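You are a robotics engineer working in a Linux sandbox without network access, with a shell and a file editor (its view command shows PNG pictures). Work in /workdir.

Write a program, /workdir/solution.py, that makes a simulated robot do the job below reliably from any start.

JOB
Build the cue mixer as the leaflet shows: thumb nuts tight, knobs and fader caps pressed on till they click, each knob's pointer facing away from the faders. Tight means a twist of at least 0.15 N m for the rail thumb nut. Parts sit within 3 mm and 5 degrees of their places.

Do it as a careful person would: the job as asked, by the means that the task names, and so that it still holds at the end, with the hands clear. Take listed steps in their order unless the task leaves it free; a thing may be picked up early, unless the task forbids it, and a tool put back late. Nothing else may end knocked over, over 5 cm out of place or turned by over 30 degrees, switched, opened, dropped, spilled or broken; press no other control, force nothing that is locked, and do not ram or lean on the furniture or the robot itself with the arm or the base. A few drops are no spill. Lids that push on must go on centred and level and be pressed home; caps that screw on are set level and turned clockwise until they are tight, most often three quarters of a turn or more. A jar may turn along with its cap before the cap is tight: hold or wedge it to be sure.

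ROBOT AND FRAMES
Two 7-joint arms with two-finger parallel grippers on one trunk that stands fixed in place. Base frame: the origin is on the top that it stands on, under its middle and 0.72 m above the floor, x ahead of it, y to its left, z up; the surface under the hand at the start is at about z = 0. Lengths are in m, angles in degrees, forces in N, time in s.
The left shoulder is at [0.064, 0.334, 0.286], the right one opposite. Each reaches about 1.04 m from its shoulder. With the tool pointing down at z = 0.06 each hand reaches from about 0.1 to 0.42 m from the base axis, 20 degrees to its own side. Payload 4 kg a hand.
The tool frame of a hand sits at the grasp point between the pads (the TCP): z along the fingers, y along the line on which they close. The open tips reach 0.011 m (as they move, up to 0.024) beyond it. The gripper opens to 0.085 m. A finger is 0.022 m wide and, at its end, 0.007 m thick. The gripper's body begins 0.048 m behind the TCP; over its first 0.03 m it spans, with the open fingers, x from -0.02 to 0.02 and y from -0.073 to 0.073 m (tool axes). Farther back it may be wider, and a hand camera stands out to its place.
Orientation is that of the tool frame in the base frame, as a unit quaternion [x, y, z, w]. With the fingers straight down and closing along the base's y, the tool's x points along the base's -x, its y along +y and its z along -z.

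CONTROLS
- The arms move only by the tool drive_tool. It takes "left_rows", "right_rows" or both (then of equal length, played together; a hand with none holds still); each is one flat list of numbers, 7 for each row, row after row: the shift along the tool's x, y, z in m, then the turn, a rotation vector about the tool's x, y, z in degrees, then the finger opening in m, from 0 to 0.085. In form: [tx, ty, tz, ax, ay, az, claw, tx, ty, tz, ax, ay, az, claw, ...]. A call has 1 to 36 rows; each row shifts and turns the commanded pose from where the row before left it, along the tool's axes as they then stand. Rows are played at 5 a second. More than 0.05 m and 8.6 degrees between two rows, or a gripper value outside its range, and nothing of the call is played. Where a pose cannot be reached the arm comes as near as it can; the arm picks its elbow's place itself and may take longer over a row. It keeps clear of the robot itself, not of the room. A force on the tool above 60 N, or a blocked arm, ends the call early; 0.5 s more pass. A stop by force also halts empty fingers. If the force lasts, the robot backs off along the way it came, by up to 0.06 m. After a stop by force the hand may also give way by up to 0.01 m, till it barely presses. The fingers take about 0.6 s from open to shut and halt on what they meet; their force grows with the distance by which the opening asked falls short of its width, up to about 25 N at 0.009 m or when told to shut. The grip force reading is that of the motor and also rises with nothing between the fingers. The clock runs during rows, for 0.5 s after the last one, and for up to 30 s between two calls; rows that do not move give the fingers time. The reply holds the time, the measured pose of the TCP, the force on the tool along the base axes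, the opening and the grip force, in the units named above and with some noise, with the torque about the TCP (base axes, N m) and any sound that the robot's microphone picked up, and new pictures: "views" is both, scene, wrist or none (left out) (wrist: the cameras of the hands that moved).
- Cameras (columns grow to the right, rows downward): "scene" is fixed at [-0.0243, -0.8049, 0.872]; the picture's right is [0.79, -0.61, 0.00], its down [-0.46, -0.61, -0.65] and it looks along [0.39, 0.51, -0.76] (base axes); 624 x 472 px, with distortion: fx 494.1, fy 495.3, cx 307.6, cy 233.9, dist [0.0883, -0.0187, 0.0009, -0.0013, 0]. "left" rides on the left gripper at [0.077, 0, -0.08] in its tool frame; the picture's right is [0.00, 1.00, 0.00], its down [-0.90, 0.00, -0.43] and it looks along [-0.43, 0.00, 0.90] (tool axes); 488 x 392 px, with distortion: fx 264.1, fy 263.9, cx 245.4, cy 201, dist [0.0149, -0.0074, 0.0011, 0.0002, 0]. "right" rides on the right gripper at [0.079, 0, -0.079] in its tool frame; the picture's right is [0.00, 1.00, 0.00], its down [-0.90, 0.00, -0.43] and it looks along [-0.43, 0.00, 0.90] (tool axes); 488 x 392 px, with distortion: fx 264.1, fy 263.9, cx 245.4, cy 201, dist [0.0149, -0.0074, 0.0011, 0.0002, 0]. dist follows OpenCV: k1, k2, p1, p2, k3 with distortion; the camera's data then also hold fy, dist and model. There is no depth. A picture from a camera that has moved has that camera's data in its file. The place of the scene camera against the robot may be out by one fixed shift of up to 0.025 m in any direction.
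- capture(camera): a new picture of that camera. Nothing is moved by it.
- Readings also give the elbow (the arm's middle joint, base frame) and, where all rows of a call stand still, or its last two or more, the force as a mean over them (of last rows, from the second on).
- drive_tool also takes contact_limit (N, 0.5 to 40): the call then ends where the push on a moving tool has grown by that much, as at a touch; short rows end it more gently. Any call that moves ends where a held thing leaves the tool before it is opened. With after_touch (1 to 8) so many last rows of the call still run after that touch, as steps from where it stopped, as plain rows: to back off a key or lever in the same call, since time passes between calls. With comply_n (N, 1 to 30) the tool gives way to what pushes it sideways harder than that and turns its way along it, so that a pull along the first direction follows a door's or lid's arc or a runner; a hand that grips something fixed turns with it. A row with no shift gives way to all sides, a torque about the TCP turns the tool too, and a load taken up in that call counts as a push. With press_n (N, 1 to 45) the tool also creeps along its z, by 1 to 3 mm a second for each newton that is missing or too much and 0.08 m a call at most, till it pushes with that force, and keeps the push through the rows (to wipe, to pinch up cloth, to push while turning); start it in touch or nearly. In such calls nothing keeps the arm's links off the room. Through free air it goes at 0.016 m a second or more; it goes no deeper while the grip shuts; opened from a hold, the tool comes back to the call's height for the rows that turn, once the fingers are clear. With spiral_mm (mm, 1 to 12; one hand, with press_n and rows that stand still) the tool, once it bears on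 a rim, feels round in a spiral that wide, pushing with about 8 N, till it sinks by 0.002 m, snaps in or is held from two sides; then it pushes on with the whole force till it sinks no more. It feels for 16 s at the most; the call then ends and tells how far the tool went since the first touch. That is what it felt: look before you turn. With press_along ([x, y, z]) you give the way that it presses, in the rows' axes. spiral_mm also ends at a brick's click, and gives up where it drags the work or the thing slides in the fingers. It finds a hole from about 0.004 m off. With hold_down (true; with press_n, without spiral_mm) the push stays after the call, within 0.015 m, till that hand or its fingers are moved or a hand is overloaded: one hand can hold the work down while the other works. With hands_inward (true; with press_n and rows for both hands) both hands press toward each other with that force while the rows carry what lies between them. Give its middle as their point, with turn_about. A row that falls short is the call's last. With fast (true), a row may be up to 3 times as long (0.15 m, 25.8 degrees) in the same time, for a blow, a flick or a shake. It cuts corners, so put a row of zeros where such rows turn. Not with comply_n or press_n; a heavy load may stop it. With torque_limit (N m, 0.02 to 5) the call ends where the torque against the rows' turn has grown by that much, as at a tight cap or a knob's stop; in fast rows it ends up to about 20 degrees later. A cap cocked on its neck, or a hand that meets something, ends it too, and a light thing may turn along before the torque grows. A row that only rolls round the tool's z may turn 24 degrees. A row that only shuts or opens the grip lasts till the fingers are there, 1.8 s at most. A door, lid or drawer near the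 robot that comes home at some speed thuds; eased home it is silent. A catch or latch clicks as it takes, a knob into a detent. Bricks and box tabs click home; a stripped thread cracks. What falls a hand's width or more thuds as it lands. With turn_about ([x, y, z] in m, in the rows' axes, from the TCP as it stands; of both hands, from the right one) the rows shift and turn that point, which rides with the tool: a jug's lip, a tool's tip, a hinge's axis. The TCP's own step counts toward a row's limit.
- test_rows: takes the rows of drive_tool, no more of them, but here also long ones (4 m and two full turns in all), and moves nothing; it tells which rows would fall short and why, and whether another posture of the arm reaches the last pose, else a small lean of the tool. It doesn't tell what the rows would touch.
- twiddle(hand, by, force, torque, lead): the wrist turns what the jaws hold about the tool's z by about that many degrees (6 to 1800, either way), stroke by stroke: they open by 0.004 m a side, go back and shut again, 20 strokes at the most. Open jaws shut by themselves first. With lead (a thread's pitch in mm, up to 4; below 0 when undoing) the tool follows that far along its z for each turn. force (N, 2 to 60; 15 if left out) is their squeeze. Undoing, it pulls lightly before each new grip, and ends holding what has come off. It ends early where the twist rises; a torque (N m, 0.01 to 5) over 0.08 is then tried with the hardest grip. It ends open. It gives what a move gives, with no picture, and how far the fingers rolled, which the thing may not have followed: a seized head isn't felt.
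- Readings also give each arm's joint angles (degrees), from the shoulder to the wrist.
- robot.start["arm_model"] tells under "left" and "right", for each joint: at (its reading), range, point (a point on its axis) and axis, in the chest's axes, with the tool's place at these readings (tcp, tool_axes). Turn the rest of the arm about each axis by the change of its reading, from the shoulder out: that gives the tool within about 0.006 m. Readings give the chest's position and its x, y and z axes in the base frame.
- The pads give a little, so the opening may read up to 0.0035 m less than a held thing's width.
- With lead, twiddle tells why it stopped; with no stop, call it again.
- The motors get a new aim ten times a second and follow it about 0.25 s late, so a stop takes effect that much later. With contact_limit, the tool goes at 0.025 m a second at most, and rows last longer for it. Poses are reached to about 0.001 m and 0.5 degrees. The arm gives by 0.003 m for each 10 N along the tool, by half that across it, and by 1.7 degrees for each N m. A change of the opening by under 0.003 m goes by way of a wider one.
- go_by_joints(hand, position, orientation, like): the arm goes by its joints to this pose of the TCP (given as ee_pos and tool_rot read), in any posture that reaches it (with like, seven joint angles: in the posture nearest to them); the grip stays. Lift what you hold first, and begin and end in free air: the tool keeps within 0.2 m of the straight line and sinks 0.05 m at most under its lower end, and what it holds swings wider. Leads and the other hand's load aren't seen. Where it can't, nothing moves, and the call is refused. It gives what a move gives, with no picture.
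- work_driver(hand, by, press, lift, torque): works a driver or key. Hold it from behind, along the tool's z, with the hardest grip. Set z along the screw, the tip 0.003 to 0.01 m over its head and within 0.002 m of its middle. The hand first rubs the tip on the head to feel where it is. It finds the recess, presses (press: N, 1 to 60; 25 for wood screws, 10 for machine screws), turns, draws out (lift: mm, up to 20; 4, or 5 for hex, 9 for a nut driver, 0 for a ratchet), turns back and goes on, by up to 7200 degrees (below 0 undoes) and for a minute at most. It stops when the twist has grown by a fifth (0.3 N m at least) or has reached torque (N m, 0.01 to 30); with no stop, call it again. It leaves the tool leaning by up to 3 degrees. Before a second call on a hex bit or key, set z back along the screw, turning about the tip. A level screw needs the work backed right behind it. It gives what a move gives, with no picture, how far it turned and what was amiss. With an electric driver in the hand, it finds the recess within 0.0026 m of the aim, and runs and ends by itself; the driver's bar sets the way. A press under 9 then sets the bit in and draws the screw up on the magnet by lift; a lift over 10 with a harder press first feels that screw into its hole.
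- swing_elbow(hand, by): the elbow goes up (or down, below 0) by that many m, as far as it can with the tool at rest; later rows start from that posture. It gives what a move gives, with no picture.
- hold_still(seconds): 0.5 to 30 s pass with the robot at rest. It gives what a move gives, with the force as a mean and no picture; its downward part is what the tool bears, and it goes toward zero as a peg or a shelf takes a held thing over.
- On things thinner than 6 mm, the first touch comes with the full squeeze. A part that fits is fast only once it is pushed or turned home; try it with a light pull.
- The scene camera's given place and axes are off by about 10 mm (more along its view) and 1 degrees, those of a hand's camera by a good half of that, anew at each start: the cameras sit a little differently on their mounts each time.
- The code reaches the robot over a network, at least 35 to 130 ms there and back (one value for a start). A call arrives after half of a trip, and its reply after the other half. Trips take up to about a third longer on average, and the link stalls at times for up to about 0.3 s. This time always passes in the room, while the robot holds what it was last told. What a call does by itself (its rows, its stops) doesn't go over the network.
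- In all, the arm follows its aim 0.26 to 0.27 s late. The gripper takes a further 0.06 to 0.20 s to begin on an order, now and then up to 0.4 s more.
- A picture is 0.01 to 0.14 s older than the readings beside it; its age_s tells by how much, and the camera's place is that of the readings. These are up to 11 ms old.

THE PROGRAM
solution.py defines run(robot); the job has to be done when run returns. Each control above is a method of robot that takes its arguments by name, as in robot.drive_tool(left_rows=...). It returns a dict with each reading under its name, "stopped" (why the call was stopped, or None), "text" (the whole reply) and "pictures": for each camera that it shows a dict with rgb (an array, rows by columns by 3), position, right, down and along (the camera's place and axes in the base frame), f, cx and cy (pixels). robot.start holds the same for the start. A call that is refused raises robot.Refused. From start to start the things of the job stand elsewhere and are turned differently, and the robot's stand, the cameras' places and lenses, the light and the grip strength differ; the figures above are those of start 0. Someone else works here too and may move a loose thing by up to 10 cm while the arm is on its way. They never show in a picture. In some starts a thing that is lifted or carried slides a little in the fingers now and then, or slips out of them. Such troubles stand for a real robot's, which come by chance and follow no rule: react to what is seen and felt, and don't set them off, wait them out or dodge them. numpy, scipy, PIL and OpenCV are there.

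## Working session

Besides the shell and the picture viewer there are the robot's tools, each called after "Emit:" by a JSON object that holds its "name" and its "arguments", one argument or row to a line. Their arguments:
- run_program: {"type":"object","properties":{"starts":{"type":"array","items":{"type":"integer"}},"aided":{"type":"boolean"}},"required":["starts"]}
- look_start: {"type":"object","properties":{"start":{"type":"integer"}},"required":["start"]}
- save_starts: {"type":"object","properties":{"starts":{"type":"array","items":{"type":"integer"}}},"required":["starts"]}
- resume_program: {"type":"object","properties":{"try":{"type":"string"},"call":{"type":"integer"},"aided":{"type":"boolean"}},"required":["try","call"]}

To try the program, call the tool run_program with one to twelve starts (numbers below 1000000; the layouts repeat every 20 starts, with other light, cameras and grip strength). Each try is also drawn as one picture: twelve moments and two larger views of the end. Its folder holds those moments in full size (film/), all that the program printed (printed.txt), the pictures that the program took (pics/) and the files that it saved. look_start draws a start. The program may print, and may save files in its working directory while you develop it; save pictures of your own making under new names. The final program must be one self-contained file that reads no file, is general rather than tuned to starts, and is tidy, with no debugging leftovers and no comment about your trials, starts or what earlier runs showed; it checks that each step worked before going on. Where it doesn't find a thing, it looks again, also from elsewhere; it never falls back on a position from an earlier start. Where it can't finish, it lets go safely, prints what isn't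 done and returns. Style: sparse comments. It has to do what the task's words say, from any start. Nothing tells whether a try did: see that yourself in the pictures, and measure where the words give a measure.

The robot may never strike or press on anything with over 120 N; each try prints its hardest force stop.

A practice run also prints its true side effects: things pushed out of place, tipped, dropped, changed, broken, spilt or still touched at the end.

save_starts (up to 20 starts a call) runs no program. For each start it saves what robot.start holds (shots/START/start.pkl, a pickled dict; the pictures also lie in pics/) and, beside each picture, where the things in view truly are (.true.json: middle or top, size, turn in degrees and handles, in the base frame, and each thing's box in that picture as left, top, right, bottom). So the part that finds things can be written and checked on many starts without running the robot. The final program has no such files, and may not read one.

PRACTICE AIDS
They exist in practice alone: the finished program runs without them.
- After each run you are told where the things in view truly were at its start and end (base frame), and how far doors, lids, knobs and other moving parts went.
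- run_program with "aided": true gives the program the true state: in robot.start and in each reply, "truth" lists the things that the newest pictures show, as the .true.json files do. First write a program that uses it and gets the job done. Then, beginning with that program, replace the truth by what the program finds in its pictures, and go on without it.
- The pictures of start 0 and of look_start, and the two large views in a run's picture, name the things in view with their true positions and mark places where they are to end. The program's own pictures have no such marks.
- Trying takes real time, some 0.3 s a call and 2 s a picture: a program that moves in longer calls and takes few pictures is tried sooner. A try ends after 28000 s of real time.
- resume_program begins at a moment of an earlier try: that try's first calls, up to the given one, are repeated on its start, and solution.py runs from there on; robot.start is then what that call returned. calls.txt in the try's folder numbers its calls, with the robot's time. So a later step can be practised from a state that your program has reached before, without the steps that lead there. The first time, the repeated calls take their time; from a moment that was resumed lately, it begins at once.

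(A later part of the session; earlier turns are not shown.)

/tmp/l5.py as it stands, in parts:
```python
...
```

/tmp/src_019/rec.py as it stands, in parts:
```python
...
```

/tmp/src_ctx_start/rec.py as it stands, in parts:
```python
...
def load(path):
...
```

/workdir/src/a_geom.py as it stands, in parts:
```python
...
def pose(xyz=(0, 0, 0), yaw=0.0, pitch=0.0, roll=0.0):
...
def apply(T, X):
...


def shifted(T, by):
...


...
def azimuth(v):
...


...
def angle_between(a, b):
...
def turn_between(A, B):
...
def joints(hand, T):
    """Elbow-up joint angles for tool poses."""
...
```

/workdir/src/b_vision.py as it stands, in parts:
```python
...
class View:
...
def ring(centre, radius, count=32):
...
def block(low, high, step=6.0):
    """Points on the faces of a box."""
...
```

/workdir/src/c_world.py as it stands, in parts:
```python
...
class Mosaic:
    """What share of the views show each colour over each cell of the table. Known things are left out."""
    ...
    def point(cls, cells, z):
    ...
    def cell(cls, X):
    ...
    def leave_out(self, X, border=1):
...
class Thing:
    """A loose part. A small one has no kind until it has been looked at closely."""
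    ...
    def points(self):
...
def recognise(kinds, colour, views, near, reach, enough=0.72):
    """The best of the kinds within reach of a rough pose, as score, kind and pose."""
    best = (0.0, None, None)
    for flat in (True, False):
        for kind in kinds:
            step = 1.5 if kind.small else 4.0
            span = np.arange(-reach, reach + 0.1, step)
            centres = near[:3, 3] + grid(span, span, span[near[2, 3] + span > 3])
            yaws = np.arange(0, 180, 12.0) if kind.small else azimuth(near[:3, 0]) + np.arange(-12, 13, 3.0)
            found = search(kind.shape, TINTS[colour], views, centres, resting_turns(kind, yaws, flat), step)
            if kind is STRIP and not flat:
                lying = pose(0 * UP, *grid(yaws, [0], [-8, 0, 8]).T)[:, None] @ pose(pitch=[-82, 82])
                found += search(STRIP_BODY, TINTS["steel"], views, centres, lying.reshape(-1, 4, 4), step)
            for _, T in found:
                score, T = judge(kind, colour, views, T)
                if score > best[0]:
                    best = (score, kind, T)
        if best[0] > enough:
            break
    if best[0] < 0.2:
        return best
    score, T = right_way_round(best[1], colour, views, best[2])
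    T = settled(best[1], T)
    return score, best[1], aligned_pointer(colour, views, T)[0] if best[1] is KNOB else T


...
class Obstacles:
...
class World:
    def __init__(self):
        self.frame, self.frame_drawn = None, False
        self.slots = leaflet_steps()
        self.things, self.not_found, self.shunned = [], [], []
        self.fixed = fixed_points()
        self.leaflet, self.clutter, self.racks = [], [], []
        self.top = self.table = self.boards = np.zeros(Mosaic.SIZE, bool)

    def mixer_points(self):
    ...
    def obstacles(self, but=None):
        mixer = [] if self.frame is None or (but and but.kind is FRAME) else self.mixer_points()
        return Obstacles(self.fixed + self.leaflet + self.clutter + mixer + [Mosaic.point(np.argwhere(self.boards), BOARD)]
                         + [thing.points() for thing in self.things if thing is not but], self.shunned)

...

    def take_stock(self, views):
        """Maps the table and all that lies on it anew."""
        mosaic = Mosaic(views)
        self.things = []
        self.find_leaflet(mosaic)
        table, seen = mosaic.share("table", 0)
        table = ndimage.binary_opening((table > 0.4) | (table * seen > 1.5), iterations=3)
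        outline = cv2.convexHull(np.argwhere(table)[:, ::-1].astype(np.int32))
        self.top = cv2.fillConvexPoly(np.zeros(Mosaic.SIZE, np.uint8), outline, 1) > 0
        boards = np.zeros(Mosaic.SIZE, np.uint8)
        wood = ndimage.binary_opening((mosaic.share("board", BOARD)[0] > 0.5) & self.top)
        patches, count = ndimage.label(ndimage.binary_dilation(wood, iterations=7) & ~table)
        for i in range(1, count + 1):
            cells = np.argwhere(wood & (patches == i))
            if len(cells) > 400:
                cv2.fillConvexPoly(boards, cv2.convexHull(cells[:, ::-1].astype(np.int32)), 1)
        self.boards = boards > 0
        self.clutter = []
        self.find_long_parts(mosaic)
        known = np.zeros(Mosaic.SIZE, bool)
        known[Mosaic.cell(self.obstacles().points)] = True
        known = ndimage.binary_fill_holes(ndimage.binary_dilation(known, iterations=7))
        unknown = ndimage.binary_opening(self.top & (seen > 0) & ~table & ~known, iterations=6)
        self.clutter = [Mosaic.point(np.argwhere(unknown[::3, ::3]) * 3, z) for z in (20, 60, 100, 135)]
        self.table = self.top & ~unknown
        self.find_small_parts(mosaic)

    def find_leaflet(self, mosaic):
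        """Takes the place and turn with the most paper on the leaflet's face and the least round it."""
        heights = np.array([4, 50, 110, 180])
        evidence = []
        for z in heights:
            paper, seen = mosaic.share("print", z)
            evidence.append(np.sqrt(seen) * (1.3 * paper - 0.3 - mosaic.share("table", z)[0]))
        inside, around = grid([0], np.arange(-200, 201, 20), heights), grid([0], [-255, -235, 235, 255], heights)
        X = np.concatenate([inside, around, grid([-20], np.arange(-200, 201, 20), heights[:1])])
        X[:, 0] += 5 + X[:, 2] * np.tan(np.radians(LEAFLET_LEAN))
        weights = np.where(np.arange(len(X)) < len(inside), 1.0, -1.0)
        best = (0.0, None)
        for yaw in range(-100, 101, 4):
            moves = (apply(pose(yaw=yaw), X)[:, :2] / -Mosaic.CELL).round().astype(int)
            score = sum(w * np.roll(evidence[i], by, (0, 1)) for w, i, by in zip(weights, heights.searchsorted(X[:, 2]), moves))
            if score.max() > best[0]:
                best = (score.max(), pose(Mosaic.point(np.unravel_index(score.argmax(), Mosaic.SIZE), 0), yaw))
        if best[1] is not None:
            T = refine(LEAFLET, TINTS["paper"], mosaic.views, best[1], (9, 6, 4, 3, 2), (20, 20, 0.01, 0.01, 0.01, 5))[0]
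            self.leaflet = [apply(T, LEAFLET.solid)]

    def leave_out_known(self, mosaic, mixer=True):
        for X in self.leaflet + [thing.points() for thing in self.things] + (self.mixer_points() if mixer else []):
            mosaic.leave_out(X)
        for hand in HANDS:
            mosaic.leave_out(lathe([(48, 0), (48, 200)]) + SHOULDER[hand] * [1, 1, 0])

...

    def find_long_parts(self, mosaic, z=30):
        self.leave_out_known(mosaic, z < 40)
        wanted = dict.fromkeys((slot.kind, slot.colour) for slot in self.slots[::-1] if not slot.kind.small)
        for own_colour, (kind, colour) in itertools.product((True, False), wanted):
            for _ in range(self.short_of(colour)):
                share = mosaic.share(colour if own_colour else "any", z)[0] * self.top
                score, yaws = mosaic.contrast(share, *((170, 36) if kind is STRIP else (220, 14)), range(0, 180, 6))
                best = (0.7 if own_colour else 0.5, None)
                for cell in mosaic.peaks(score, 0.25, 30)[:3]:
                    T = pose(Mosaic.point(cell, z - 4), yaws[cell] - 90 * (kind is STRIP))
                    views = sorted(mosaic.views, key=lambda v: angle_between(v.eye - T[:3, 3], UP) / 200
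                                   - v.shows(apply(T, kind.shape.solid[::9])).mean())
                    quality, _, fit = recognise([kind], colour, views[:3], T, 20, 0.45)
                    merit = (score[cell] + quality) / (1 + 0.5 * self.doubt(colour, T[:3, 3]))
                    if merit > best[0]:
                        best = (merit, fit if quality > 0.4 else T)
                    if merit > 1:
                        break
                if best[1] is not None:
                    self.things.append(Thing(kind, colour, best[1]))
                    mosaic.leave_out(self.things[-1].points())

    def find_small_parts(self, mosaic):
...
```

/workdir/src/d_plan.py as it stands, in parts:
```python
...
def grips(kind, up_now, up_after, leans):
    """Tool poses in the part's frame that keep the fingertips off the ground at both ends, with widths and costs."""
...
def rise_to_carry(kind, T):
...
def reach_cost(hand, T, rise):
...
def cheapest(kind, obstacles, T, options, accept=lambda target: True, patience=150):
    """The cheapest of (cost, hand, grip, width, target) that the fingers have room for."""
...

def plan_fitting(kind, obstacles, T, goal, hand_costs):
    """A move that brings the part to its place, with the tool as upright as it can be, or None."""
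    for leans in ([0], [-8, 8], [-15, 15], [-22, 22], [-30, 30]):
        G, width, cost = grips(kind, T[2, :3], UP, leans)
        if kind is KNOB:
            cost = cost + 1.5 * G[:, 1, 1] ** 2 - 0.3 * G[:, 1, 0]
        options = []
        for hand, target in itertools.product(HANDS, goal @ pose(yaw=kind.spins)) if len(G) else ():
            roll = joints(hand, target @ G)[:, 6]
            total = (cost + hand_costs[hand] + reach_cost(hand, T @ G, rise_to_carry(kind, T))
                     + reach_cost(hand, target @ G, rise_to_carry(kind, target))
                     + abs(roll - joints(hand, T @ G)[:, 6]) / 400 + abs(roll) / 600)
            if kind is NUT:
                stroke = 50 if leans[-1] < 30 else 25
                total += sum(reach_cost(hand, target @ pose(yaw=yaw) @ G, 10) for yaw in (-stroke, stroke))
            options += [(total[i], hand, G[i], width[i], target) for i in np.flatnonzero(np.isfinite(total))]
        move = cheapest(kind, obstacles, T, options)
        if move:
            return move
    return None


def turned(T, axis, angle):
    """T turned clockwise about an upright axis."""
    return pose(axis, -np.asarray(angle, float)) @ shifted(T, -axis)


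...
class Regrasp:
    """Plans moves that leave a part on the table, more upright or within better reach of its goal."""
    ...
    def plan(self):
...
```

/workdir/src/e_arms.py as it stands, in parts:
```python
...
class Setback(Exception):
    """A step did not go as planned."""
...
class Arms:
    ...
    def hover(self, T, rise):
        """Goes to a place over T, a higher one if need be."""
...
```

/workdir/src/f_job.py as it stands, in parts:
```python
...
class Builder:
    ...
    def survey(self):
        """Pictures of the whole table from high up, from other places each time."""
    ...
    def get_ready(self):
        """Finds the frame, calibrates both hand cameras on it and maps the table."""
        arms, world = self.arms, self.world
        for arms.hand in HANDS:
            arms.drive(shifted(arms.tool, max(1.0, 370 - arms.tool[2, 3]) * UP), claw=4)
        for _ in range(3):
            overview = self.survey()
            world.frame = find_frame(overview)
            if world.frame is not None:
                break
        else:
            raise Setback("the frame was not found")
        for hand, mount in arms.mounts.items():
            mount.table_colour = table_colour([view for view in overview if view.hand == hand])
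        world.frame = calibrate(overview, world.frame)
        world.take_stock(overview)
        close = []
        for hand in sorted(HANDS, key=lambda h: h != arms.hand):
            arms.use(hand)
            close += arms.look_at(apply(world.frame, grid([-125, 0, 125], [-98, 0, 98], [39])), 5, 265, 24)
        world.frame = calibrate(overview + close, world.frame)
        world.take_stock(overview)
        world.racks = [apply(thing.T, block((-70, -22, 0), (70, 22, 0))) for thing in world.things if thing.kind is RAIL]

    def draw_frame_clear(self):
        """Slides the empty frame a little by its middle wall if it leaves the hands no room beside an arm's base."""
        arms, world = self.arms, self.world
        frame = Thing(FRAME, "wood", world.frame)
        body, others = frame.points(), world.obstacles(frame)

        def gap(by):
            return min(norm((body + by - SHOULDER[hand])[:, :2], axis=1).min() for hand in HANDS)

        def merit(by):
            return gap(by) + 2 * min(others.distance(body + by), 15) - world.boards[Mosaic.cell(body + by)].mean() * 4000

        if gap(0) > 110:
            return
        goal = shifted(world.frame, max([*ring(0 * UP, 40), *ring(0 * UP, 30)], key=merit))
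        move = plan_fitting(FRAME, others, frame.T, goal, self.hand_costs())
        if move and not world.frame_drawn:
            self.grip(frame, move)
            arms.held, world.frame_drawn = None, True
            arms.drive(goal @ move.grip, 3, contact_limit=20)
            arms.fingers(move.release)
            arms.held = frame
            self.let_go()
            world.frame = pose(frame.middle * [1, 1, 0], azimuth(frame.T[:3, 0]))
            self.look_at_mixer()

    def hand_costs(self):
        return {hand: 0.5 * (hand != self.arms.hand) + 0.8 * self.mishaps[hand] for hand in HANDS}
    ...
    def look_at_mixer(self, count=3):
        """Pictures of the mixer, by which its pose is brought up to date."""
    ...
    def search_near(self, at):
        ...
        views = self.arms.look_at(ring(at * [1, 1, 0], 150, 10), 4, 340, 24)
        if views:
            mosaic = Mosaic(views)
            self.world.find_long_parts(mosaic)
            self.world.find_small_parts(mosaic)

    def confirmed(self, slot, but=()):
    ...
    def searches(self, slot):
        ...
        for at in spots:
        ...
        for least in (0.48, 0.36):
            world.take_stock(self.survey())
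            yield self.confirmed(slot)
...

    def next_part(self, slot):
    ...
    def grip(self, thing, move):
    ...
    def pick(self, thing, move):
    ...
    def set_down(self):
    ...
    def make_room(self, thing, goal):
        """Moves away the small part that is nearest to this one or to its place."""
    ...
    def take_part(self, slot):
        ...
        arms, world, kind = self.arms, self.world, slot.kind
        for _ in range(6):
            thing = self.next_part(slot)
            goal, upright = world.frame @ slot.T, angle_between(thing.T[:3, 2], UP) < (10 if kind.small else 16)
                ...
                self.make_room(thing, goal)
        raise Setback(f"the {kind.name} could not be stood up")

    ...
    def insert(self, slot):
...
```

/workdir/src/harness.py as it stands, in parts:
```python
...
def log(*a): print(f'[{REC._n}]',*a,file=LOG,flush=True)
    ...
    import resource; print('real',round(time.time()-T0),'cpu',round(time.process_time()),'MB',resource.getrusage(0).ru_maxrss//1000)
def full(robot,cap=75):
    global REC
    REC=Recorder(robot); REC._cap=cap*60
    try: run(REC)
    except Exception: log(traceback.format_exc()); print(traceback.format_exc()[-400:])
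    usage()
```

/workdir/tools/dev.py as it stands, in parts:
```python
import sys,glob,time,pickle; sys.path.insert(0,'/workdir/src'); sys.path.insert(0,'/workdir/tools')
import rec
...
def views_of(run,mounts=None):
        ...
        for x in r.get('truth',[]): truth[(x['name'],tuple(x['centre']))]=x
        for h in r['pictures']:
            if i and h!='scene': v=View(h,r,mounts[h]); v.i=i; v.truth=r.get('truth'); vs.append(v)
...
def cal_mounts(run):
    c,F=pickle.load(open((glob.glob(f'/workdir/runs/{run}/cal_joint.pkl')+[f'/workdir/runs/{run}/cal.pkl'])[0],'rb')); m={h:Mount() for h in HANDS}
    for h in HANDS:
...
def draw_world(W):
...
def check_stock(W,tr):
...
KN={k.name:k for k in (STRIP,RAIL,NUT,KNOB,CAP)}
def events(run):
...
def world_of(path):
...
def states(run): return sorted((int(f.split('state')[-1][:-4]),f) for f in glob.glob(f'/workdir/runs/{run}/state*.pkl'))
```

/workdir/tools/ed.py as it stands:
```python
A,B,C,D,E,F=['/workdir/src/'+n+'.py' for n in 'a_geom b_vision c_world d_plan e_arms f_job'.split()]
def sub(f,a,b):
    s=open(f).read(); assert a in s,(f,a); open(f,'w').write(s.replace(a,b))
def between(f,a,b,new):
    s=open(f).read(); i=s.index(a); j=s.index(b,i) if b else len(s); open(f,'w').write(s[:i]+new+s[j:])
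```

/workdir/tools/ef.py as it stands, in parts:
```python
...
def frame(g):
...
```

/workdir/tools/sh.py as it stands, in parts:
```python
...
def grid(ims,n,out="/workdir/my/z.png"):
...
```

```bash
cd /workdir; python3 - <<'E'
exec(open('tools/ed.py').read())
sub(C,'grid(yaws, [0], [-8, 0, 8])','grid(np.r_[yaws, yaws + 180], [0], [-8, 0, 8])')
E
python3 /tmp/l5.py
```

```text
[160, 152, 164] grey 0.76 [-0.3 -0.1  0.2] 0.7 cream 0.46 [-0.3 -0.1  0.2] 0.7 green 0.46 [-0.3 -0.1  0.2] 0.7 0.8 twin 0.64
[114, 164, 270] grey 0.76 [-0.2 -0.1  0.2] 0.6 cream 0.45 [-0.2 -0.1  0.2] 0.6 green 0.45 [-0.2 -0.1  0.2] 0.6 0.8 twin 0.6
[148, 114, 166] grey 0.82 [-0.1  0.   0.3] 0.4 cream 0.49 [-0.1  0.   0.3] 0.4 green 0.49 [-0.1  0.   0.3] 0.4 0.8 twin 0.68
[146, 114, 116] grey 0.79 [-0.  -0.   0.4] 0.2 cream 0.48 [-0.  -0.   0.4] 0.2 green 0.48 [-0.  -0.   0.4] 0.2 0.9 twin 0.63
[270, 146, 166] grey 0.85 [0.1 0.  0.4] 0.1 cream 0.51 [0.1 0.  0.4] 0.1 green 0.51 [0.1 0.  0.4] 0.1 0.8 twin 0.69
[152, 270, 164] grey 0.78 [-0.3  0.1  0.4] 1.1 cream 0.47 [-0.3  0.1  0.4] 1.1 green 0.47 [-0.3  0.1  0.4] 1.1 0.8 twin 0.64
[164, 148, 126] grey 0.81 [-0.1 -0.1 -0.1] 0.2 cream 0.49 [-0.1 -0.1 -0.1] 0.2 green 0.49 [-0.1 -0.1 -0.1] 0.2 0.8 twin 0.65
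[126, 118, 272] grey 0.82 [ 0.  -0.2  0.2] 0.2 cream 0.49 [ 0.  -0.2  0.2] 0.2 green 0.49 [ 0.  -0.2  0.2] 0.2 0.8 twin 0.68
```

```bash
cd /workdir; python3 - <<'E'
exec(open('tools/ed.py').read())
sub(C,'''    def take_stock(self, views):
        """Maps the table and all that lies on it anew."""
''','''    def map_table(self, views):
        """Maps the table and all that stands and lies on it."""
''')
between(C,'''        known = np.zeros(Mosaic.SIZE, bool)
        known[Mosaic''','    def find_leaflet','''        self.things = [thing for thing in self.things if thing.certainty == 1]
        known = np.zeros(Mosaic.SIZE, bool)
        known[Mosaic.cell(self.obstacles().points)] = True
        known = ndimage.binary_fill_holes(ndimage.binary_dilation(known, iterations=7))
        unknown = ndimage.binary_opening(self.top & (seen > 0) & ~table & ~known, iterations=6)
        unknown |= ndimage.maximum_filter(unknown, 41) & ~self.top
        self.clutter = [Mosaic.point(np.argwhere(unknown[::3, ::3]) * 3, z) for z in (20, 60, 100, 135)]
        self.table = self.top & ~unknown
        self.find_parts(views)

    def find_parts(self, views, anew=False):
        mosaic = Mosaic(views)
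        self.things = [] if anew else self.things
        self.find_long_parts(mosaic)
        self.find_small_parts(mosaic)

''')
sub(C,"best = (merit, fit if quality > 0.4 else T)","best = (merit, Thing(kind, colour, fit) if quality > 0.4 else Thing(kind, colour, T, 0.6))")
sub(C,'''                    self.things.append(Thing(kind, colour, best[1]))
                    mosaic.leave_out(self.things[-1].points())''','''                    self.things.append(best[1])
                    mosaic.leave_out(best[1].points())''')
sub(C,'''    def find_long_parts(self, mosaic, z=30):
        self.leave_out_known(mosaic, z < 40)''','''    def find_long_parts(self, mosaic):
        self.leave_out_known(mosaic)''')
sub(C,'"any", z)[0] * self.top','"any", 30)[0] * self.top')
sub(C,'Mosaic.point(cell, z - 4)','Mosaic.point(cell, 26)')
sub(C,'def leave_out_known(self, mosaic, mixer=True):','def leave_out_known(self, mosaic):')
sub(C,' + (self.mixer_points() if mixer else []):',' + self.mixer_points():')
sub(C,'''            self.leaflet = [apply(T, LEAFLET.solid)]''','''            self.leaflet, self.fence = [apply(T, LEAFLET.solid)], [apply(T, block((160, -220, 285), (400, 220, 285), 20))]''')
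sub(C,'self.leaflet, self.clutter, self.racks = [], [], []','self.leaflet, self.fence, self.clutter, self.racks = [], [], [], []')
sub(C,'''        return Obstacles(self.fixed + self.leaflet + self.clutter + mixer + [Mosaic.point(np.argwhere(self.boards), BOARD)]
                         + [thing.points() for thing in self.things if thing is not but], self.shunned)''','''        fixed = self.fixed + self.leaflet + self.fence + self.clutter + [Mosaic.point(np.argwhere(self.boards), BOARD)]
        return Obstacles(fixed + mixer + [thing.points() for thing in self.things if thing is not but], self.shunned)''')
sub(F,'''        if views:
            mosaic = Mosaic(views)
            self.world.find_long_parts(mosaic)
            self.world.find_small_parts(mosaic)
''','''        if views:
            self.world.find_parts(views)
''')
sub(F,'world.take_stock(overview)','world.map_table(overview)')
sub(F,'world.take_stock(self.survey())','world.find_parts(self.survey(), anew=True)')
E
grep -n "take_stock" src/*.py; ls runs | tr '\n' ' '; cat > /tmp/m1.py <<'E'
import sys; sys.path.insert(0,'/workdir/tools')
from dev import *
import os
ims=[]
for run in sys.argv[2:]:
    run=run.split('/')[-1]
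    if not os.path.exists(f'runs/{run}/cal.pkl'): continue
    m,F=cal_mounts(run); vs=[]; tr={}
    f=open(f'runs/{run}/rec.pkl','rb')
    for i in range(46):
        n,kw,r,t=pickle.load(f)
        if isinstance(r,str): continue
        for x in r.get('truth',[]): tr[(x['name'],tuple(x['centre']))]=x
        vs+=[View(h,r,m[h]) for h in r['pictures'] if i and h!='scene' and abs(r[h+'_ee_pos'][2]-.36)<.003]
    W=World(); W.frame=F; t=time.time(); W.map_table(vs)
    print(run,len(vs),round(time.time()-t),[t.colour for t in W.things if t.kind and t.certainty<1],check_stock(W,list(tr.values())),flush=True)
    im=cv2.resize(draw_world(W),None,fx=.5,fy=.5,interpolation=cv2.INTER_AREA); cv2.putText(im,run,(5,20),0,.5,(255,0,255),1); ims.append(im)
mont(ims,4,sys.argv[1])
E
(OMP_NUM_THREADS=1 python3 /tmp/m1.py my/z1.png runs/025* > /tmp/o1 2>&1 &  OMP_NUM_THREADS=1 python3 /tmp/m1.py my/z2.png runs/019_start4[1-4] runs/020_start{46,47,49,50,51,52} > /tmp/o2 2>&1; wait); cat /tmp/o1 /tmp/o2
```

```text
002_start1 003_start0 004_start15 005_start15 006_start15 007_start15 008_start15 009_start15 010_start15 011_start15 012_start15 013_start15 014_start15 015_start21 015_start22 015_start25 015_start36 016_start2 017_start41 017_start42 017_start43 017_start44 018_start43 019_start41 019_start42 019_start43 019_start44 020_start45 020_start46 020_start47 020_start48 020_start49 020_start50 020_start51 020_start52 021_start51 022_start51 023_start51 024_start46 025_start45 025_start48 025_start53 025_start54 025_start55 025_start56 025_start57 025_start58 025_start59 025_start45 16 6 [] ['black:4/3']
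025_start48 16 6 [] ['black:4/3']
025_start53 16 6 [] ['black:5/3', 'rail thumb nut off [-5.  2. 10.] dyaw 0 tilt 0/0', 'drum knob off [ 3. -1. -9.] dyaw 0 tilt 0/0']
025_start54 16 6 [] ['black:4/3', 'clamp rail off [-28. -28.  -1.] dyaw 0 tilt 0/0', 'rail thumb nut off [-4.  2. 10.] dyaw 0 tilt 0/0', 'guitar knob off [-7.  0.  9.] dyaw 0 tilt 0/0', 'drum knob off [-7.  1.  9.] dyaw 0 tilt 0/0']
025_start55 16 6 [] ['black:4/3']
025_start56 16 6 [] ['black:4/3']
025_start57 16 6 [] ['black:6/3', 'brass:6/4', 'vocal strip off [-20.   2.  -4.] dyaw -8 tilt 74/0', 'clamp rail off [4. 4. 6.] dyaw 0 tilt 4/0', 'clamp rail off [3. 4. 7.] dyaw 0 tilt 6/0', 'rail thumb nut off [ 2.  6. 10.] dyaw 0 tilt 0/0', 'rail thumb nut off [-1.  2. 10.] dyaw 0 tilt 0/0', 'vocal knob off [3. 1. 9.] dyaw 0 tilt 0/0', 'guitar knob off [3. 8. 9.] dyaw 0 tilt 0/0']
025_start58 16 5 [] ['black:4/3']
025_start59 16 6 [] ['rail thumb nut off [-3.  2. 10.] dyaw 0 tilt 0/0', 'rail thumb nut off [-1. -2. 10.] dyaw 0 tilt 0/0']
019_start41 16 6 [] ['black:4/3', 'clamp rail off [-28. -28.  -0.] dyaw 0 tilt 7/0']
019_start42 16 6 [] ['black:4/3', 'brass:5/4', 'master strip off [-0. -1.  0.] dyaw 180 tilt 0/0', 'vocal knob off [ 2.  1. -9.] dyaw 0 tilt 0/0']
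019_start43 16 6 [] []
019_start44 16 6 [] ['brass:3/4', 'rail thumb nut off [132.   2.  -2.] dyaw 0 tilt 0/90']
020_start46 16 6 [] ['black:4/3']
020_start47 16 5 [] ['black:4/3', 'brass:5/4', 'guitar knob off [2. 2. 9.] dyaw 0 tilt 0/0']
020_start49 16 5 [] ['drum knob off [-4.  2.  9.] dyaw 0 tilt 0/0', 'vocal knob off [-5.  0.  9.] dyaw 0 tilt 0/0']
020_start50 16 5 [] ['black:4/3', 'clamp rail off [-29. -28.  -1.] dyaw 0 tilt 0/0', 'rail thumb nut off [ 5.  0. -8.] dyaw 0 tilt 0/0']
020_start51 16 6 [] ['black:4/3']
020_start52 16 6 [] ['black:4/3']
```

View /workdir/my/z1.png

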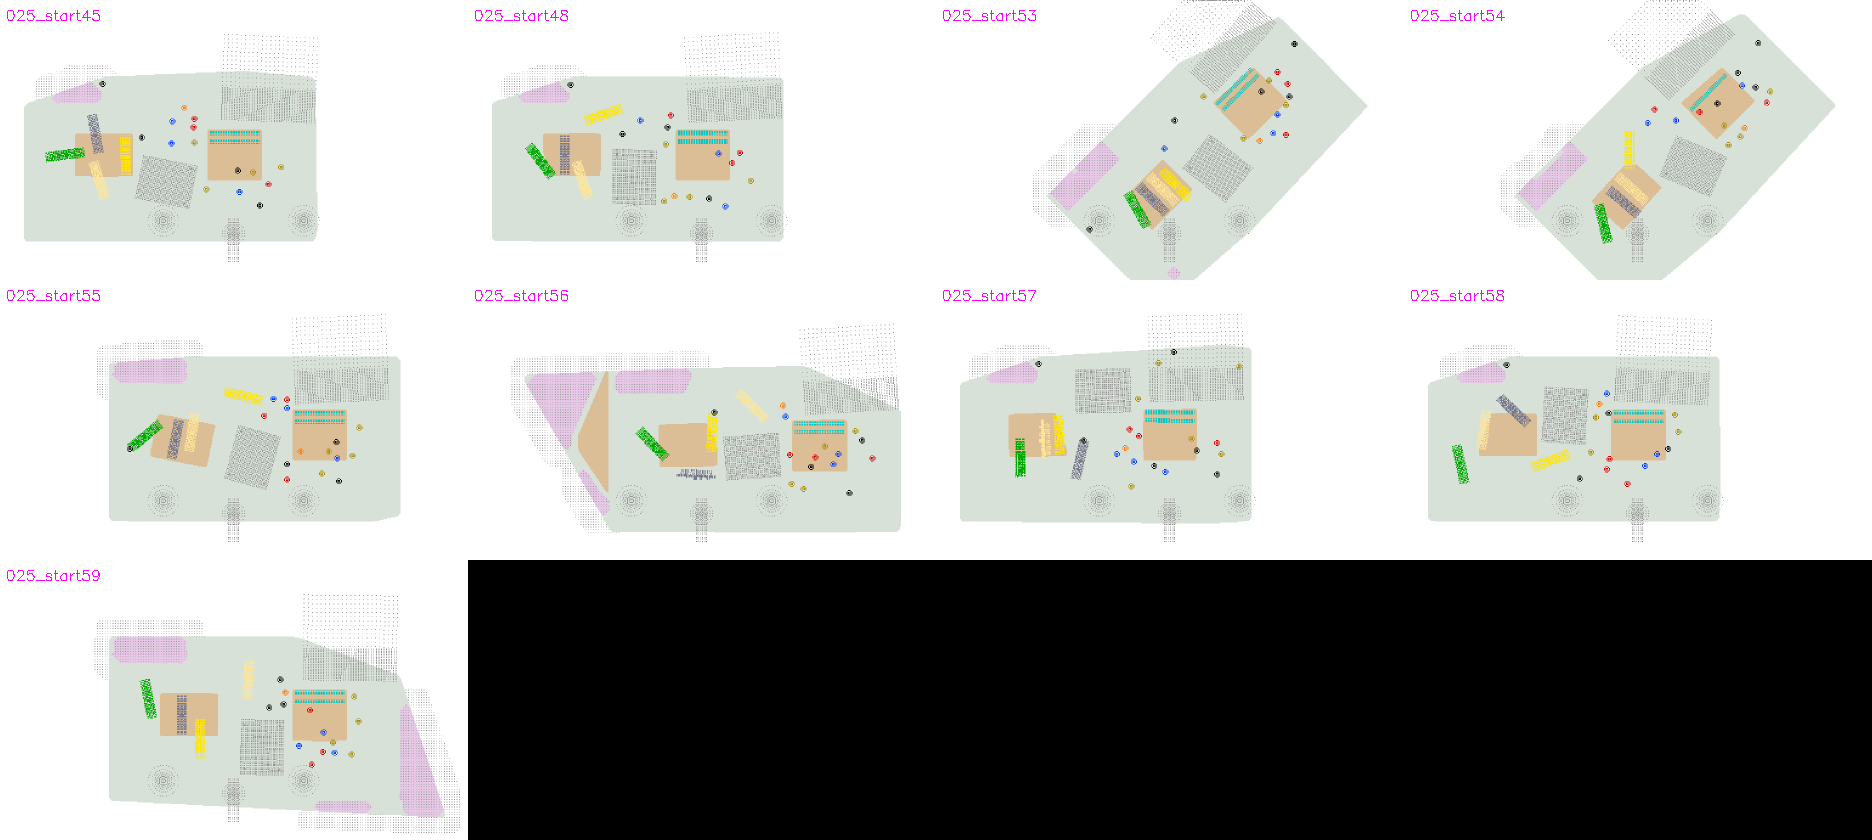

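```bash
cd /workdir; python3 - <<'E'
exec(open('tools/ed.py').read())
sub(C,'''        outline = cv2.convexHull(np.argwhere(table)[:, ::-1].astype(np.int32))
''','''        patches = ndimage.label(ndimage.binary_dilation(table, iterations=10))[0]
        table &= np.bincount(patches[table], minlength=patches.max() + 1)[patches] > 3000
        outline = cv2.convexHull(np.argwhere(table)[:, ::-1].astype(np.int32))
''')
sub(C,'''                    merit = (score[cell] + quality)''','''                    if fit is not None and any(norm(thing.middle - fit[:3, 3]) < 12 for thing in self.things):
                        quality = min(quality, 0.3)
                    merit = (score[cell] + quality)''')
between(D,'def plan_fitting(','def turned(','''def plan_fitting(kind, obstacles, T, goal, hand_costs):
    """The cheapest move that brings the part to its place, or None. A lean of the tool costs extra."""
    best = None
    for lean, extra in [(0, 0), (8, 2.5), (15, 3.5), (22, 4.5), (30, 6)]:
        if best and best.cost < extra + 1.5:
            break
        G, width, cost = grips(kind, T[2, :3], UP, np.unique([-lean, lean]))
        if kind is KNOB:
            cost = cost + 1.5 * G[:, 1, 1] ** 2 - 0.3 * G[:, 1, 0]
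        options = []
        for hand, target in itertools.product(HANDS, goal @ pose(yaw=kind.spins)) if len(G) else ():
            roll = joints(hand, target @ G)[:, 6]
            total = (cost + extra + hand_costs[hand] + reach_cost(hand, T @ G, rise_to_carry(kind, T))
                     + reach_cost(hand, target @ G, rise_to_carry(kind, target))
                     + abs(roll - joints(hand, T @ G)[:, 6]) / 400 + abs(roll) / 600)
            if kind is NUT:
                stroke = 50 if lean < 30 else 25
                total += sum(reach_cost(hand, target @ pose(yaw=yaw) @ G, 10) for yaw in (-stroke, stroke))
            options += [(total[i], hand, G[i], width[i], target) for i in np.flatnonzero(total < (best.cost if best else np.inf))]
        move = cheapest(kind, obstacles, T, options)
        if move and not (best and best.cost < move.cost):
            best = move
    return best


''')
E
cat > /tmp/c1.py <<'E'
import sys; sys.path.insert(0,'/workdir/tools')
from dev import *
for run in ('025_start54','025_start55','025_start57','025_start58'):
    S=states(run); out=[]
    for e in events(run):
        if e['tag']=='pick' and e['target'][2,3]>30 and e['T'][2,2]>.95:
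            W=world_of([f for n,f in S if n<=e['n']][-1]); k=KN[e['kind']]
            W.things=[t for t in W.things if norm(t.middle-e['T'][:3,3])>25]
            t=time.time(); mv=plan_fitting(k,W.obstacles(),e['T'],e['target'],dict(left=0,right=0))
            out.append(f"{k.name[:3]} {180-angle_between(e['grip'][:3,2],UP):.0f}->"+(f"{180-angle_between(mv.grip[:3,2],UP):.0f}:{mv.cost:.1f}" if mv else 'none')+f' {time.time()-t:.1f}s')
    print(run,' | '.join(out[:24] if run[-1]!='8' else out[:3]))
E
python3 /tmp/c1.py
```

```text
025_start54 str 0->0:0.5 0.0s | str 0->0:0.9 0.0s | str 0->0:0.5 0.0s | str 0->0:0.7 0.0s | str 0->0:0.7 0.0s | rai 15->15:5.2 0.0s | rai 0->0:0.3 0.0s | thu 30->30:8.2 0.6s | thu 0->0:1.1 0.1s | thu 0->0:1.2 0.1s | thu 0->0:0.0 0.1s | thu 0->0:0.1 0.1s | thu 0->0:0.0 0.1s | thu 0->0:0.0 0.1s | thu 0->0:0.0 0.1s | thu 0->0:0.0 0.1s | kno 0->0:1.2 0.0s | kno 0->0:1.8 0.1s | kno 8->8:4.7 0.1s | kno 8->8:3.7 0.0s | kno 8->8:7.6 0.5s | kno 0->0:1.6 0.0s | fad 0->0:0.7 0.0s | fad 0->0:0.7 0.1s
025_start55 str 0->0:0.4 0.0s | str 0->0:0.8 0.0s | str 0->0:0.5 0.0s | str 0->0:0.5 0.0s | str 0->22:7.3 0.2s | str 0->0:0.7 0.0s | rai 0->0:0.2 0.0s | rai 8->8:3.8 0.0s | thu 8->8:4.1 0.2s | thu 15->15:5.5 0.2s | thu 0->0:0.4 0.1s | thu 0->0:0.6 0.1s | kno 0->0:3.4 0.2s | kno 0->0:1.4 0.1s | kno 0->0:0.3 0.0s | kno 0->0:0.1 0.0s | kno 0->0:1.5 0.0s | kno 0->0:1.5 0.0s | fad 0->0:4.1 0.1s | fad 0->0:2.2 0.1s | fad 15->15:5.5 0.0s | fad 0->0:0.1 0.0s
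025_start57 str 0->0:0.2 0.0s | str 0->0:0.7 0.0s | str 0->0:0.5 0.0s | str 15->15:5.5 0.0s | str 30->30:8.3 0.0s | rai 0->0:1.7 0.0s | rai 0->0:0.3 0.0s | thu 0->0:0.2 0.1s | thu 0->0:0.0 0.1s | thu 0->0:0.0 0.1s | thu 0->0:0.0 0.1s | kno 0->0:0.6 0.0s | kno 8->15:5.0 0.1s | kno 0->0:0.8 0.0s | kno 0->0:1.3 0.1s | kno 0->0:0.8 0.1s | kno 0->0:1.1 0.1s | fad 0->0:0.1 0.0s | fad 8->8:4.4 0.1s | fad 8->8:4.4 0.1s | fad 15->15:6.8 0.4s | fad 0->0:2.4 0.1s | fad 0->0:1.6 0.0s
025_start58 str 0->0:0.1 0.0s | str 0->0:0.6 0.0s | str 30->30:8.8 0.0s
```

```bash
cd /workdir; python3 - <<'E'
exec(open('tools/ed.py').read())
between(F,'''        for _ in range(6):
            thing = self.next_part(slot)''','''        raise Setback(f"the {kind.name} could not be stood up")''','''        for regrasps in range(6):
            thing = self.next_part(slot)
            goal, obstacles, costs = world.frame @ slot.T, world.obstacles(thing), self.hand_costs()
            upright = angle_between(thing.T[:3, 2], UP) < (10 if kind.small else 16)
            off = thing.middle - goal[:3, 3]
            started = norm(off[:2]) < 2.5 and off[2] < kind.entry - 1
            move = upright and plan_fitting(kind, obstacles, thing.T, goal, costs)
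            if move and started and kind is not KNOB and turn_between(thing.T, move.target) < 16:
                self.grip(thing, move)
                return
            at_best = plan_fitting(kind, obstacles, goal, goal, costs)
            awkward = at_best and (not move or not regrasps and move.cost > at_best.cost + 7.5)
            regrasp = awkward and Regrasp(world, thing, goal, costs).plan()
            if regrasp:
                self.pick(thing, regrasp)
                self.set_down()
            elif move:
                self.pick(thing, move)
                slot.latched = False
                world.shunned.append(move.target @ move.grip)
                arms.hover(move.target @ move.grip, rise_to_carry(kind, move.target))
                return
            else:
                self.make_room(thing, goal)
''')
sub(F,'''        if gap(0) > 110:
            return
        goal = shifted(world.frame, max([*ring(0 * UP, 40), *ring(0 * UP, 30)], key=merit))
        move = plan_fitting(FRAME, others, frame.T, goal, self.hand_costs())
        if move and not world.frame_drawn:
''','''        goal = shifted(world.frame, max([*ring(0 * UP, 40), *ring(0 * UP, 30)], key=merit))
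        wanted = gap(0) < 110 and not world.frame_drawn and sum(self.mishaps.values()) < 4
        move = wanted and plan_fitting(FRAME, others, frame.T, goal, self.hand_costs())
        if move:
''')
sub(F,'''azimuth(frame.T[:3, 0]))
            self.look_at_mixer()
''','''azimuth(frame.T[:3, 0]))
        if world.frame_drawn:
            self.look_at_mixer()
''')
H='/workdir/src/harness.py'
sub(H,'def full(robot,cap=75):','''_job=run; _print=print
def print(*a):
    log(*a)
    if not str(a[0]).startswith('Trying'): _print(' '.join(map(str,a))[:160])
def full(robot,cap=65):''')
sub(H,'try: run(REC)','try: _job(REC)')
sub(H,"print(traceback.format_exc()[-400:])","_print(traceback.format_exc()[-300:])")
E
cat > tools/devbuild.sh <<'E'
cd /workdir; (cat src/[a-f]_*.py src/rec.py; grep -v "^from rec import\|^for f in sorted(glob" src/harness.py; echo "def run(robot): full(robot,${1:-65})") > solution.py; python3 -c "import ast;ast.parse(open('solution.py').read())"; wc solution.py
E
bash tools/devbuild.sh; du -sh runs; df -h /workdir | tail -1
```

```text
  2139  12737 106215 solution.py
4.1G	runs
/dev/vda        252G  6.1G   76G   8% /
```

Emit:
{"name": "run_program", "arguments": {
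  "starts": [65,68,73,79,76,78,60,61,62,63,64,66],
  "aided": true
}}

```text
start 65: the program crashed; ended at 3 s after 2 calls; force stops 0; side effects: none; picture: runs/026_start65/film.png
truly, at the start (base frame, m): mixer frame middle [0.243, 0.317, 0.03], turned 79.0 degrees; vocal strip middle [0.252, 0.633, 0.029], turned -73.0 degrees; guitar strip middle [0.371, 0.794, 0.027], turned 7.0 degrees; drum strip middle [0.37, 0.508, 0.031], turned -90.0 degrees; master strip middle [0.469, 0.65, 0.031], turned -80.0 degrees; clamp rail middle [0.434, -0.005, 0.021], turned -90.0 degrees; clamp rail middle [0.474, -0.005, 0.021], turned -90.0 degrees; rail thumb nut middle [0.427, 0.183, 0.008], turned 95.0 degrees; rail thumb nut middle [0.289, -0.091, 0.017], turned -175.0 degrees; rail thumb nut middle [0.21, 0.126, 0.008], turned -113.0 degrees; vocal knob middle [0.541, 0.183, 0.009], turned -126.0 degrees; guitar knob middle [0.527, 0.287, 0.009], turned -142.0 degrees; drum knob middle [0.45, 0.432, 0.009], turned -74.0 degrees; vocal knob middle [0.499, 0.19, 0.009], turned 111.0 degrees; guitar knob middle [0.196, -0.028, 0.009], turned 81.0 degrees; drum knob middle [0.133, -0.126, 0.009], turned 150.0 degrees
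truly, at the end (base frame, m): mixer frame middle [0.243, 0.317, 0.03], turned 79.0 degrees; vocal strip middle [0.252, 0.633, 0.029], turned -73.0 degrees; guitar strip middle [0.371, 0.794, 0.027], turned 7.0 degrees; drum strip middle [0.37, 0.508, 0.031], turned -90.0 degrees; master strip middle [0.469, 0.65, 0.031], turned -80.0 degrees; clamp rail middle [0.434, -0.005, 0.021], turned -90.0 degrees; clamp rail middle [0.474, -0.005, 0.021], turned -90.0 degrees; rail thumb nut middle [0.427, 0.183, 0.008], turned 95.0 degrees; rail thumb nut middle [0.289, -0.091, 0.017], turned -175.0 degrees; rail thumb nut middle [0.313, -0.222, 0.008], turned 60.0 degrees; rail thumb nut middle [0.21, 0.126, 0.008], turned -113.0 degrees; vocal knob middle [0.541, 0.183, 0.009], turned -126.0 degrees; guitar knob middle [0.527, 0.287, 0.009], turned -142.0 degrees; drum knob middle [0.45, 0.432, 0.009], turned -74.0 degrees; vocal knob middle [0.499, 0.19, 0.009], turned 111.0 degrees; guitar knob middle [0.196, -0.028, 0.009], turned 81.0 degrees
Traceback (most recent call last):
  File "solution.py", line 2136, in full
    try: _job(REC)
         ~~~~^^^^^
  File "solution.py", line 2042, in run
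    builder.build()
    ~~~~~~~~~~~~~^^
  File "solution.py", line 2013, in build
    self.persist(self.get_ready)
    ~~~~~~~~~~~~^^^^^^^^^^^^^^^^
  File "solution.py", line 1992, in persist
    return step(*arguments)
  File "solution.py", line 2091, in g
    try: r=f(self,*a,**k)
           ~^^^^^^^^^^^^^
  File "solution.py", line 1620, in get_ready
    overview = self.survey()
  File "solution.py", line 2090, in g
    n=REC._n; x=before(self,*a,**k) if before else None
                ~~~~~~^^^^^^^^^^^^^
  File "solution.py", line 2107, in <lambda>
    for nm in ('set_down','search_near','survey','free_hand','screw_down','make_room'): hook(Builder,nm,lambda b,*a,nm=nm,**k:log(nm))
                                                                                                                              ~~~^^^^
  File "solution.py", line 2073, in log
    def log(*a): print(f'[{REC._n}]',*a,file=LOG,flush=True)
                 ~~~~~^^^^^^^^^^^^^^^^^^^^^^^^^^^^^^^^^^^^^^
TypeError: print() got an unexpected keyword argument 'file'

During handling of the above exception, another exception occurred:

Traceback (most recent call last):
  File "solution.py", line 2139, in run
    def run(robot): full(robot,65)
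                    ~~~~^^^^^^^^^^
  File "solution.py", line 2137, in full
    except Exception: log(traceback.format_exc()); _print(traceback.format_exc()[-300:])
                      ~~~^^^^^^^^^^^^^^^^^^^^^^^^
  File "solution.py", line 2073, in log
    def log(*a): print(f'[{REC._n}]',*a,file=LOG,flush=True)
                 ~~~~~^^^^^^^^^^^^^^^^^^^^^^^^^^^^^^^^^^^^^^
TypeError: print() got an unexpected keyword argument 'file'

start 68: the program crashed; ended at 3 s after 2 calls; force stops 0; side effects: none; picture: runs/026_start68/film.png
truly, at the start (base frame, m): mixer frame middle [0.266, 0.316, 0.03], turned -1.0 degrees; vocal strip middle [0.252, 0.561, 0.029], turned -72.0 degrees; guitar strip middle [0.34, 0.757, 0.03], turned 128.0 degrees; drum strip middle [0.56, 0.46, 0.022], turned 19.0 degrees; master strip middle [0.37, 0.644, 0.031], turned -90.0 degrees; clamp rail middle [0.434, -0.005, 0.021], turned -90.0 degrees; clamp rail middle [0.474, -0.005, 0.021], turned -90.0 degrees; rail thumb nut middle [0.152, 0.177, 0.008], turned 12.0 degrees; rail thumb nut middle [0.248, -0.232, 0.008], turned -33.0 degrees; rail thumb nut middle [0.418, 0.168, 0.008], turned 159.0 degrees; rail thumb nut middle [0.173, 0.054, 0.008], turned 98.0 degrees; vocal knob middle [0.332, -0.145, 0.009], turned -180.0 degrees; guitar knob middle [0.531, 0.289, 0.009], turned 52.0 degrees; drum knob middle [0.503, 0.162, 0.009], turned -42.0 degrees; vocal knob middle [0.38, -0.183, 0.009], turned -160.0 degrees; guitar knob middle [0.128, -0.111, 0.009], turned -95.0 degrees
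truly, at the end (base frame, m): mixer frame middle [0.266, 0.316, 0.03], turned -1.0 degrees; vocal strip middle [0.252, 0.561, 0.029], turned -72.0 degrees; guitar strip middle [0.34, 0.757, 0.03], turned 128.0 degrees; drum strip middle [0.56, 0.46, 0.022], turned 19.0 degrees; master strip middle [0.37, 0.644, 0.031], turned -90.0 degrees; clamp rail middle [0.434, -0.005, 0.021], turned -90.0 degrees; clamp rail middle [0.474, -0.005, 0.021], turned -90.0 degrees; rail thumb nut middle [0.152, 0.177, 0.008], turned 12.0 degrees; rail thumb nut middle [0.248, -0.232, 0.008], turned -33.0 degrees; rail thumb nut middle [0.418, 0.168, 0.008], turned 159.0 degrees; rail thumb nut middle [0.173, 0.054, 0.008], turned 98.0 degrees; vocal knob middle [0.332, -0.145, 0.009], turned -180.0 degrees; guitar knob middle [0.531, 0.289, 0.009], turned 52.0 degrees; drum knob middle [0.503, 0.162, 0.009], turned -42.0 degrees; vocal knob middle [0.38, -0.183, 0.009], turned -160.0 degrees; guitar knob middle [0.128, -0.111, 0.009], turned -95.0 degrees
Traceback (most recent call last):
  File "solution.py", line 2136, in full
    try: _job(REC)
         ~~~~^^^^^
  File "solution.py", line 2042, in run
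    builder.build()
    ~~~~~~~~~~~~~^^
  File "solution.py", line 2013, in build
    self.persist(self.get_ready)
    ~~~~~~~~~~~~^^^^^^^^^^^^^^^^
  File "solution.py", line 1992, in persist
    return step(*arguments)
  File "solution.py", line 2091, in g
    try: r=f(self,*a,**k)
           ~^^^^^^^^^^^^^
  File "solution.py", line 1620, in get_ready
    overview = self.survey()
  File "solution.py", line 2090, in g
    n=REC._n; x=before(self,*a,**k) if before else None
                ~~~~~~^^^^^^^^^^^^^
  File "solution.py", line 2107, in <lambda>
    for nm in ('set_down','search_near','survey','free_hand','screw_down','make_room'): hook(Builder,nm,lambda b,*a,nm=nm,**k:log(nm))
                                                                                                                              ~~~^^^^
  File "solution.py", line 2073, in log
    def log(*a): print(f'[{REC._n}]',*a,file=LOG,flush=True)
                 ~~~~~^^^^^^^^^^^^^^^^^^^^^^^^^^^^^^^^^^^^^^
TypeError: print() got an unexpected keyword argument 'file'

During handling of the above exception, another exception occurred:

Traceback (most recent call last):
  File "solution.py", line 2139, in run
    def run(robot): full(robot,65)
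                    ~~~~^^^^^^^^^^
  File "solution.py", line 2137, in full
    except Exception: log(traceback.format_exc()); _print(traceback.format_exc()[-300:])
                      ~~~^^^^^^^^^^^^^^^^^^^^^^^^
  File "solution.py", line 2073, in log
    def log(*a): print(f'[{REC._n}]',*a,file=LOG,flush=True)
                 ~~~~~^^^^^^^^^^^^^^^^^^^^^^^^^^^^^^^^^^^^^^
TypeError: print() got an unexpected keyword argument 'file'

start 73: the program crashed; ended at 2 s after 2 calls; force stops 0; side effects: none; picture: runs/026_start73/film.png
truly, at the start (base frame, m): mixer frame middle [0.307, -0.227, 0.03], turned 52.0 degrees; vocal strip middle [0.208, 0.032, 0.031], turned -45.0 degrees; guitar strip middle [0.112, 0.151, 0.031], turned 119.0 degrees; drum strip middle [0.23, -0.029, 0.031], turned 135.0 degrees; master strip middle [0.16, 0.081, 0.031], turned -45.0 degrees; clamp rail middle [0.664, -0.333, 0.021], turned -45.0 degrees; clamp rail middle [0.692, -0.305, 0.021], turned -45.0 degrees; rail thumb nut middle [0.642, -0.16, 0.008], turned 65.0 degrees; rail thumb nut middle [0.603, -0.546, 0.009], turned 62.0 degrees; rail thumb nut middle [0.725, -0.47, 0.008], turned 159.0 degrees; rail thumb nut middle [0.448, -0.35, 0.011], turned 46.0 degrees; vocal knob middle [0.464, -0.55, 0.009], turned -30.0 degrees; guitar knob middle [0.401, 0.025, 0.009], turned 176.0 degrees; drum knob middle [0.665, -0.431, 0.018], turned 120.0 degrees; vocal knob middle [0.702, -0.556, 0.009], turned 132.0 degrees; guitar knob middle [0.474, -0.49, 0.009], turned -115.0 degrees
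truly, at the end (base frame, m): mixer frame middle [0.307, -0.227, 0.03], turned 52.0 degrees; vocal strip middle [0.208, 0.032, 0.031], turned -45.0 degrees; guitar strip middle [0.112, 0.151, 0.031], turned 119.0 degrees; drum strip middle [0.23, -0.029, 0.031], turned 135.0 degrees; master strip middle [0.16, 0.081, 0.031], turned -45.0 degrees; clamp rail middle [0.664, -0.333, 0.021], turned -45.0 degrees; clamp rail middle [0.692, -0.305, 0.021], turned -45.0 degrees; rail thumb nut middle [0.642, -0.16, 0.008], turned 65.0 degrees; rail thumb nut middle [0.603, -0.546, 0.009], turned 62.0 degrees; rail thumb nut middle [0.725, -0.47, 0.008], turned 159.0 degrees; rail thumb nut middle [0.448, -0.35, 0.011], turned 46.0 degrees; vocal knob middle [0.464, -0.55, 0.009], turned -30.0 degrees; guitar knob middle [0.401, 0.025, 0.009], turned 176.0 degrees; drum knob middle [0.665, -0.431, 0.018], turned 120.0 degrees; vocal knob middle [0.702, -0.556, 0.009], turned 132.0 degrees; guitar knob middle [0.474, -0.49, 0.009], turned -115.0 degrees
Traceback (most recent call last):
  File "solution.py", line 2136, in full
    try: _job(REC)
         ~~~~^^^^^
  File "solution.py", line 2042, in run
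    builder.build()
    ~~~~~~~~~~~~~^^
  File "solution.py", line 2013, in build
    self.persist(self.get_ready)
    ~~~~~~~~~~~~^^^^^^^^^^^^^^^^
  File "solution.py", line 1992, in persist
    return step(*arguments)
  File "solution.py", line 2091, in g
    try: r=f(self,*a,**k)
           ~^^^^^^^^^^^^^
  File "solution.py", line 1620, in get_ready
    overview = self.survey()
  File "solution.py", line 2090, in g
    n=REC._n; x=before(self,*a,**k) if before else None
                ~~~~~~^^^^^^^^^^^^^
  File "solution.py", line 2107, in <lambda>
    for nm in ('set_down','search_near','survey','free_hand','screw_down','make_room'): hook(Builder,nm,lambda b,*a,nm=nm,**k:log(nm))
                                                                                                                              ~~~^^^^
  File "solution.py", line 2073, in log
    def log(*a): print(f'[{REC._n}]',*a,file=LOG,flush=True)
                 ~~~~~^^^^^^^^^^^^^^^^^^^^^^^^^^^^^^^^^^^^^^
TypeError: print() got an unexpected keyword argument 'file'

During handling of the above exception, another exception occurred:

Traceback (most recent call last):
  File "solution.py", line 2139, in run
    def run(robot): full(robot,65)
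                    ~~~~^^^^^^^^^^
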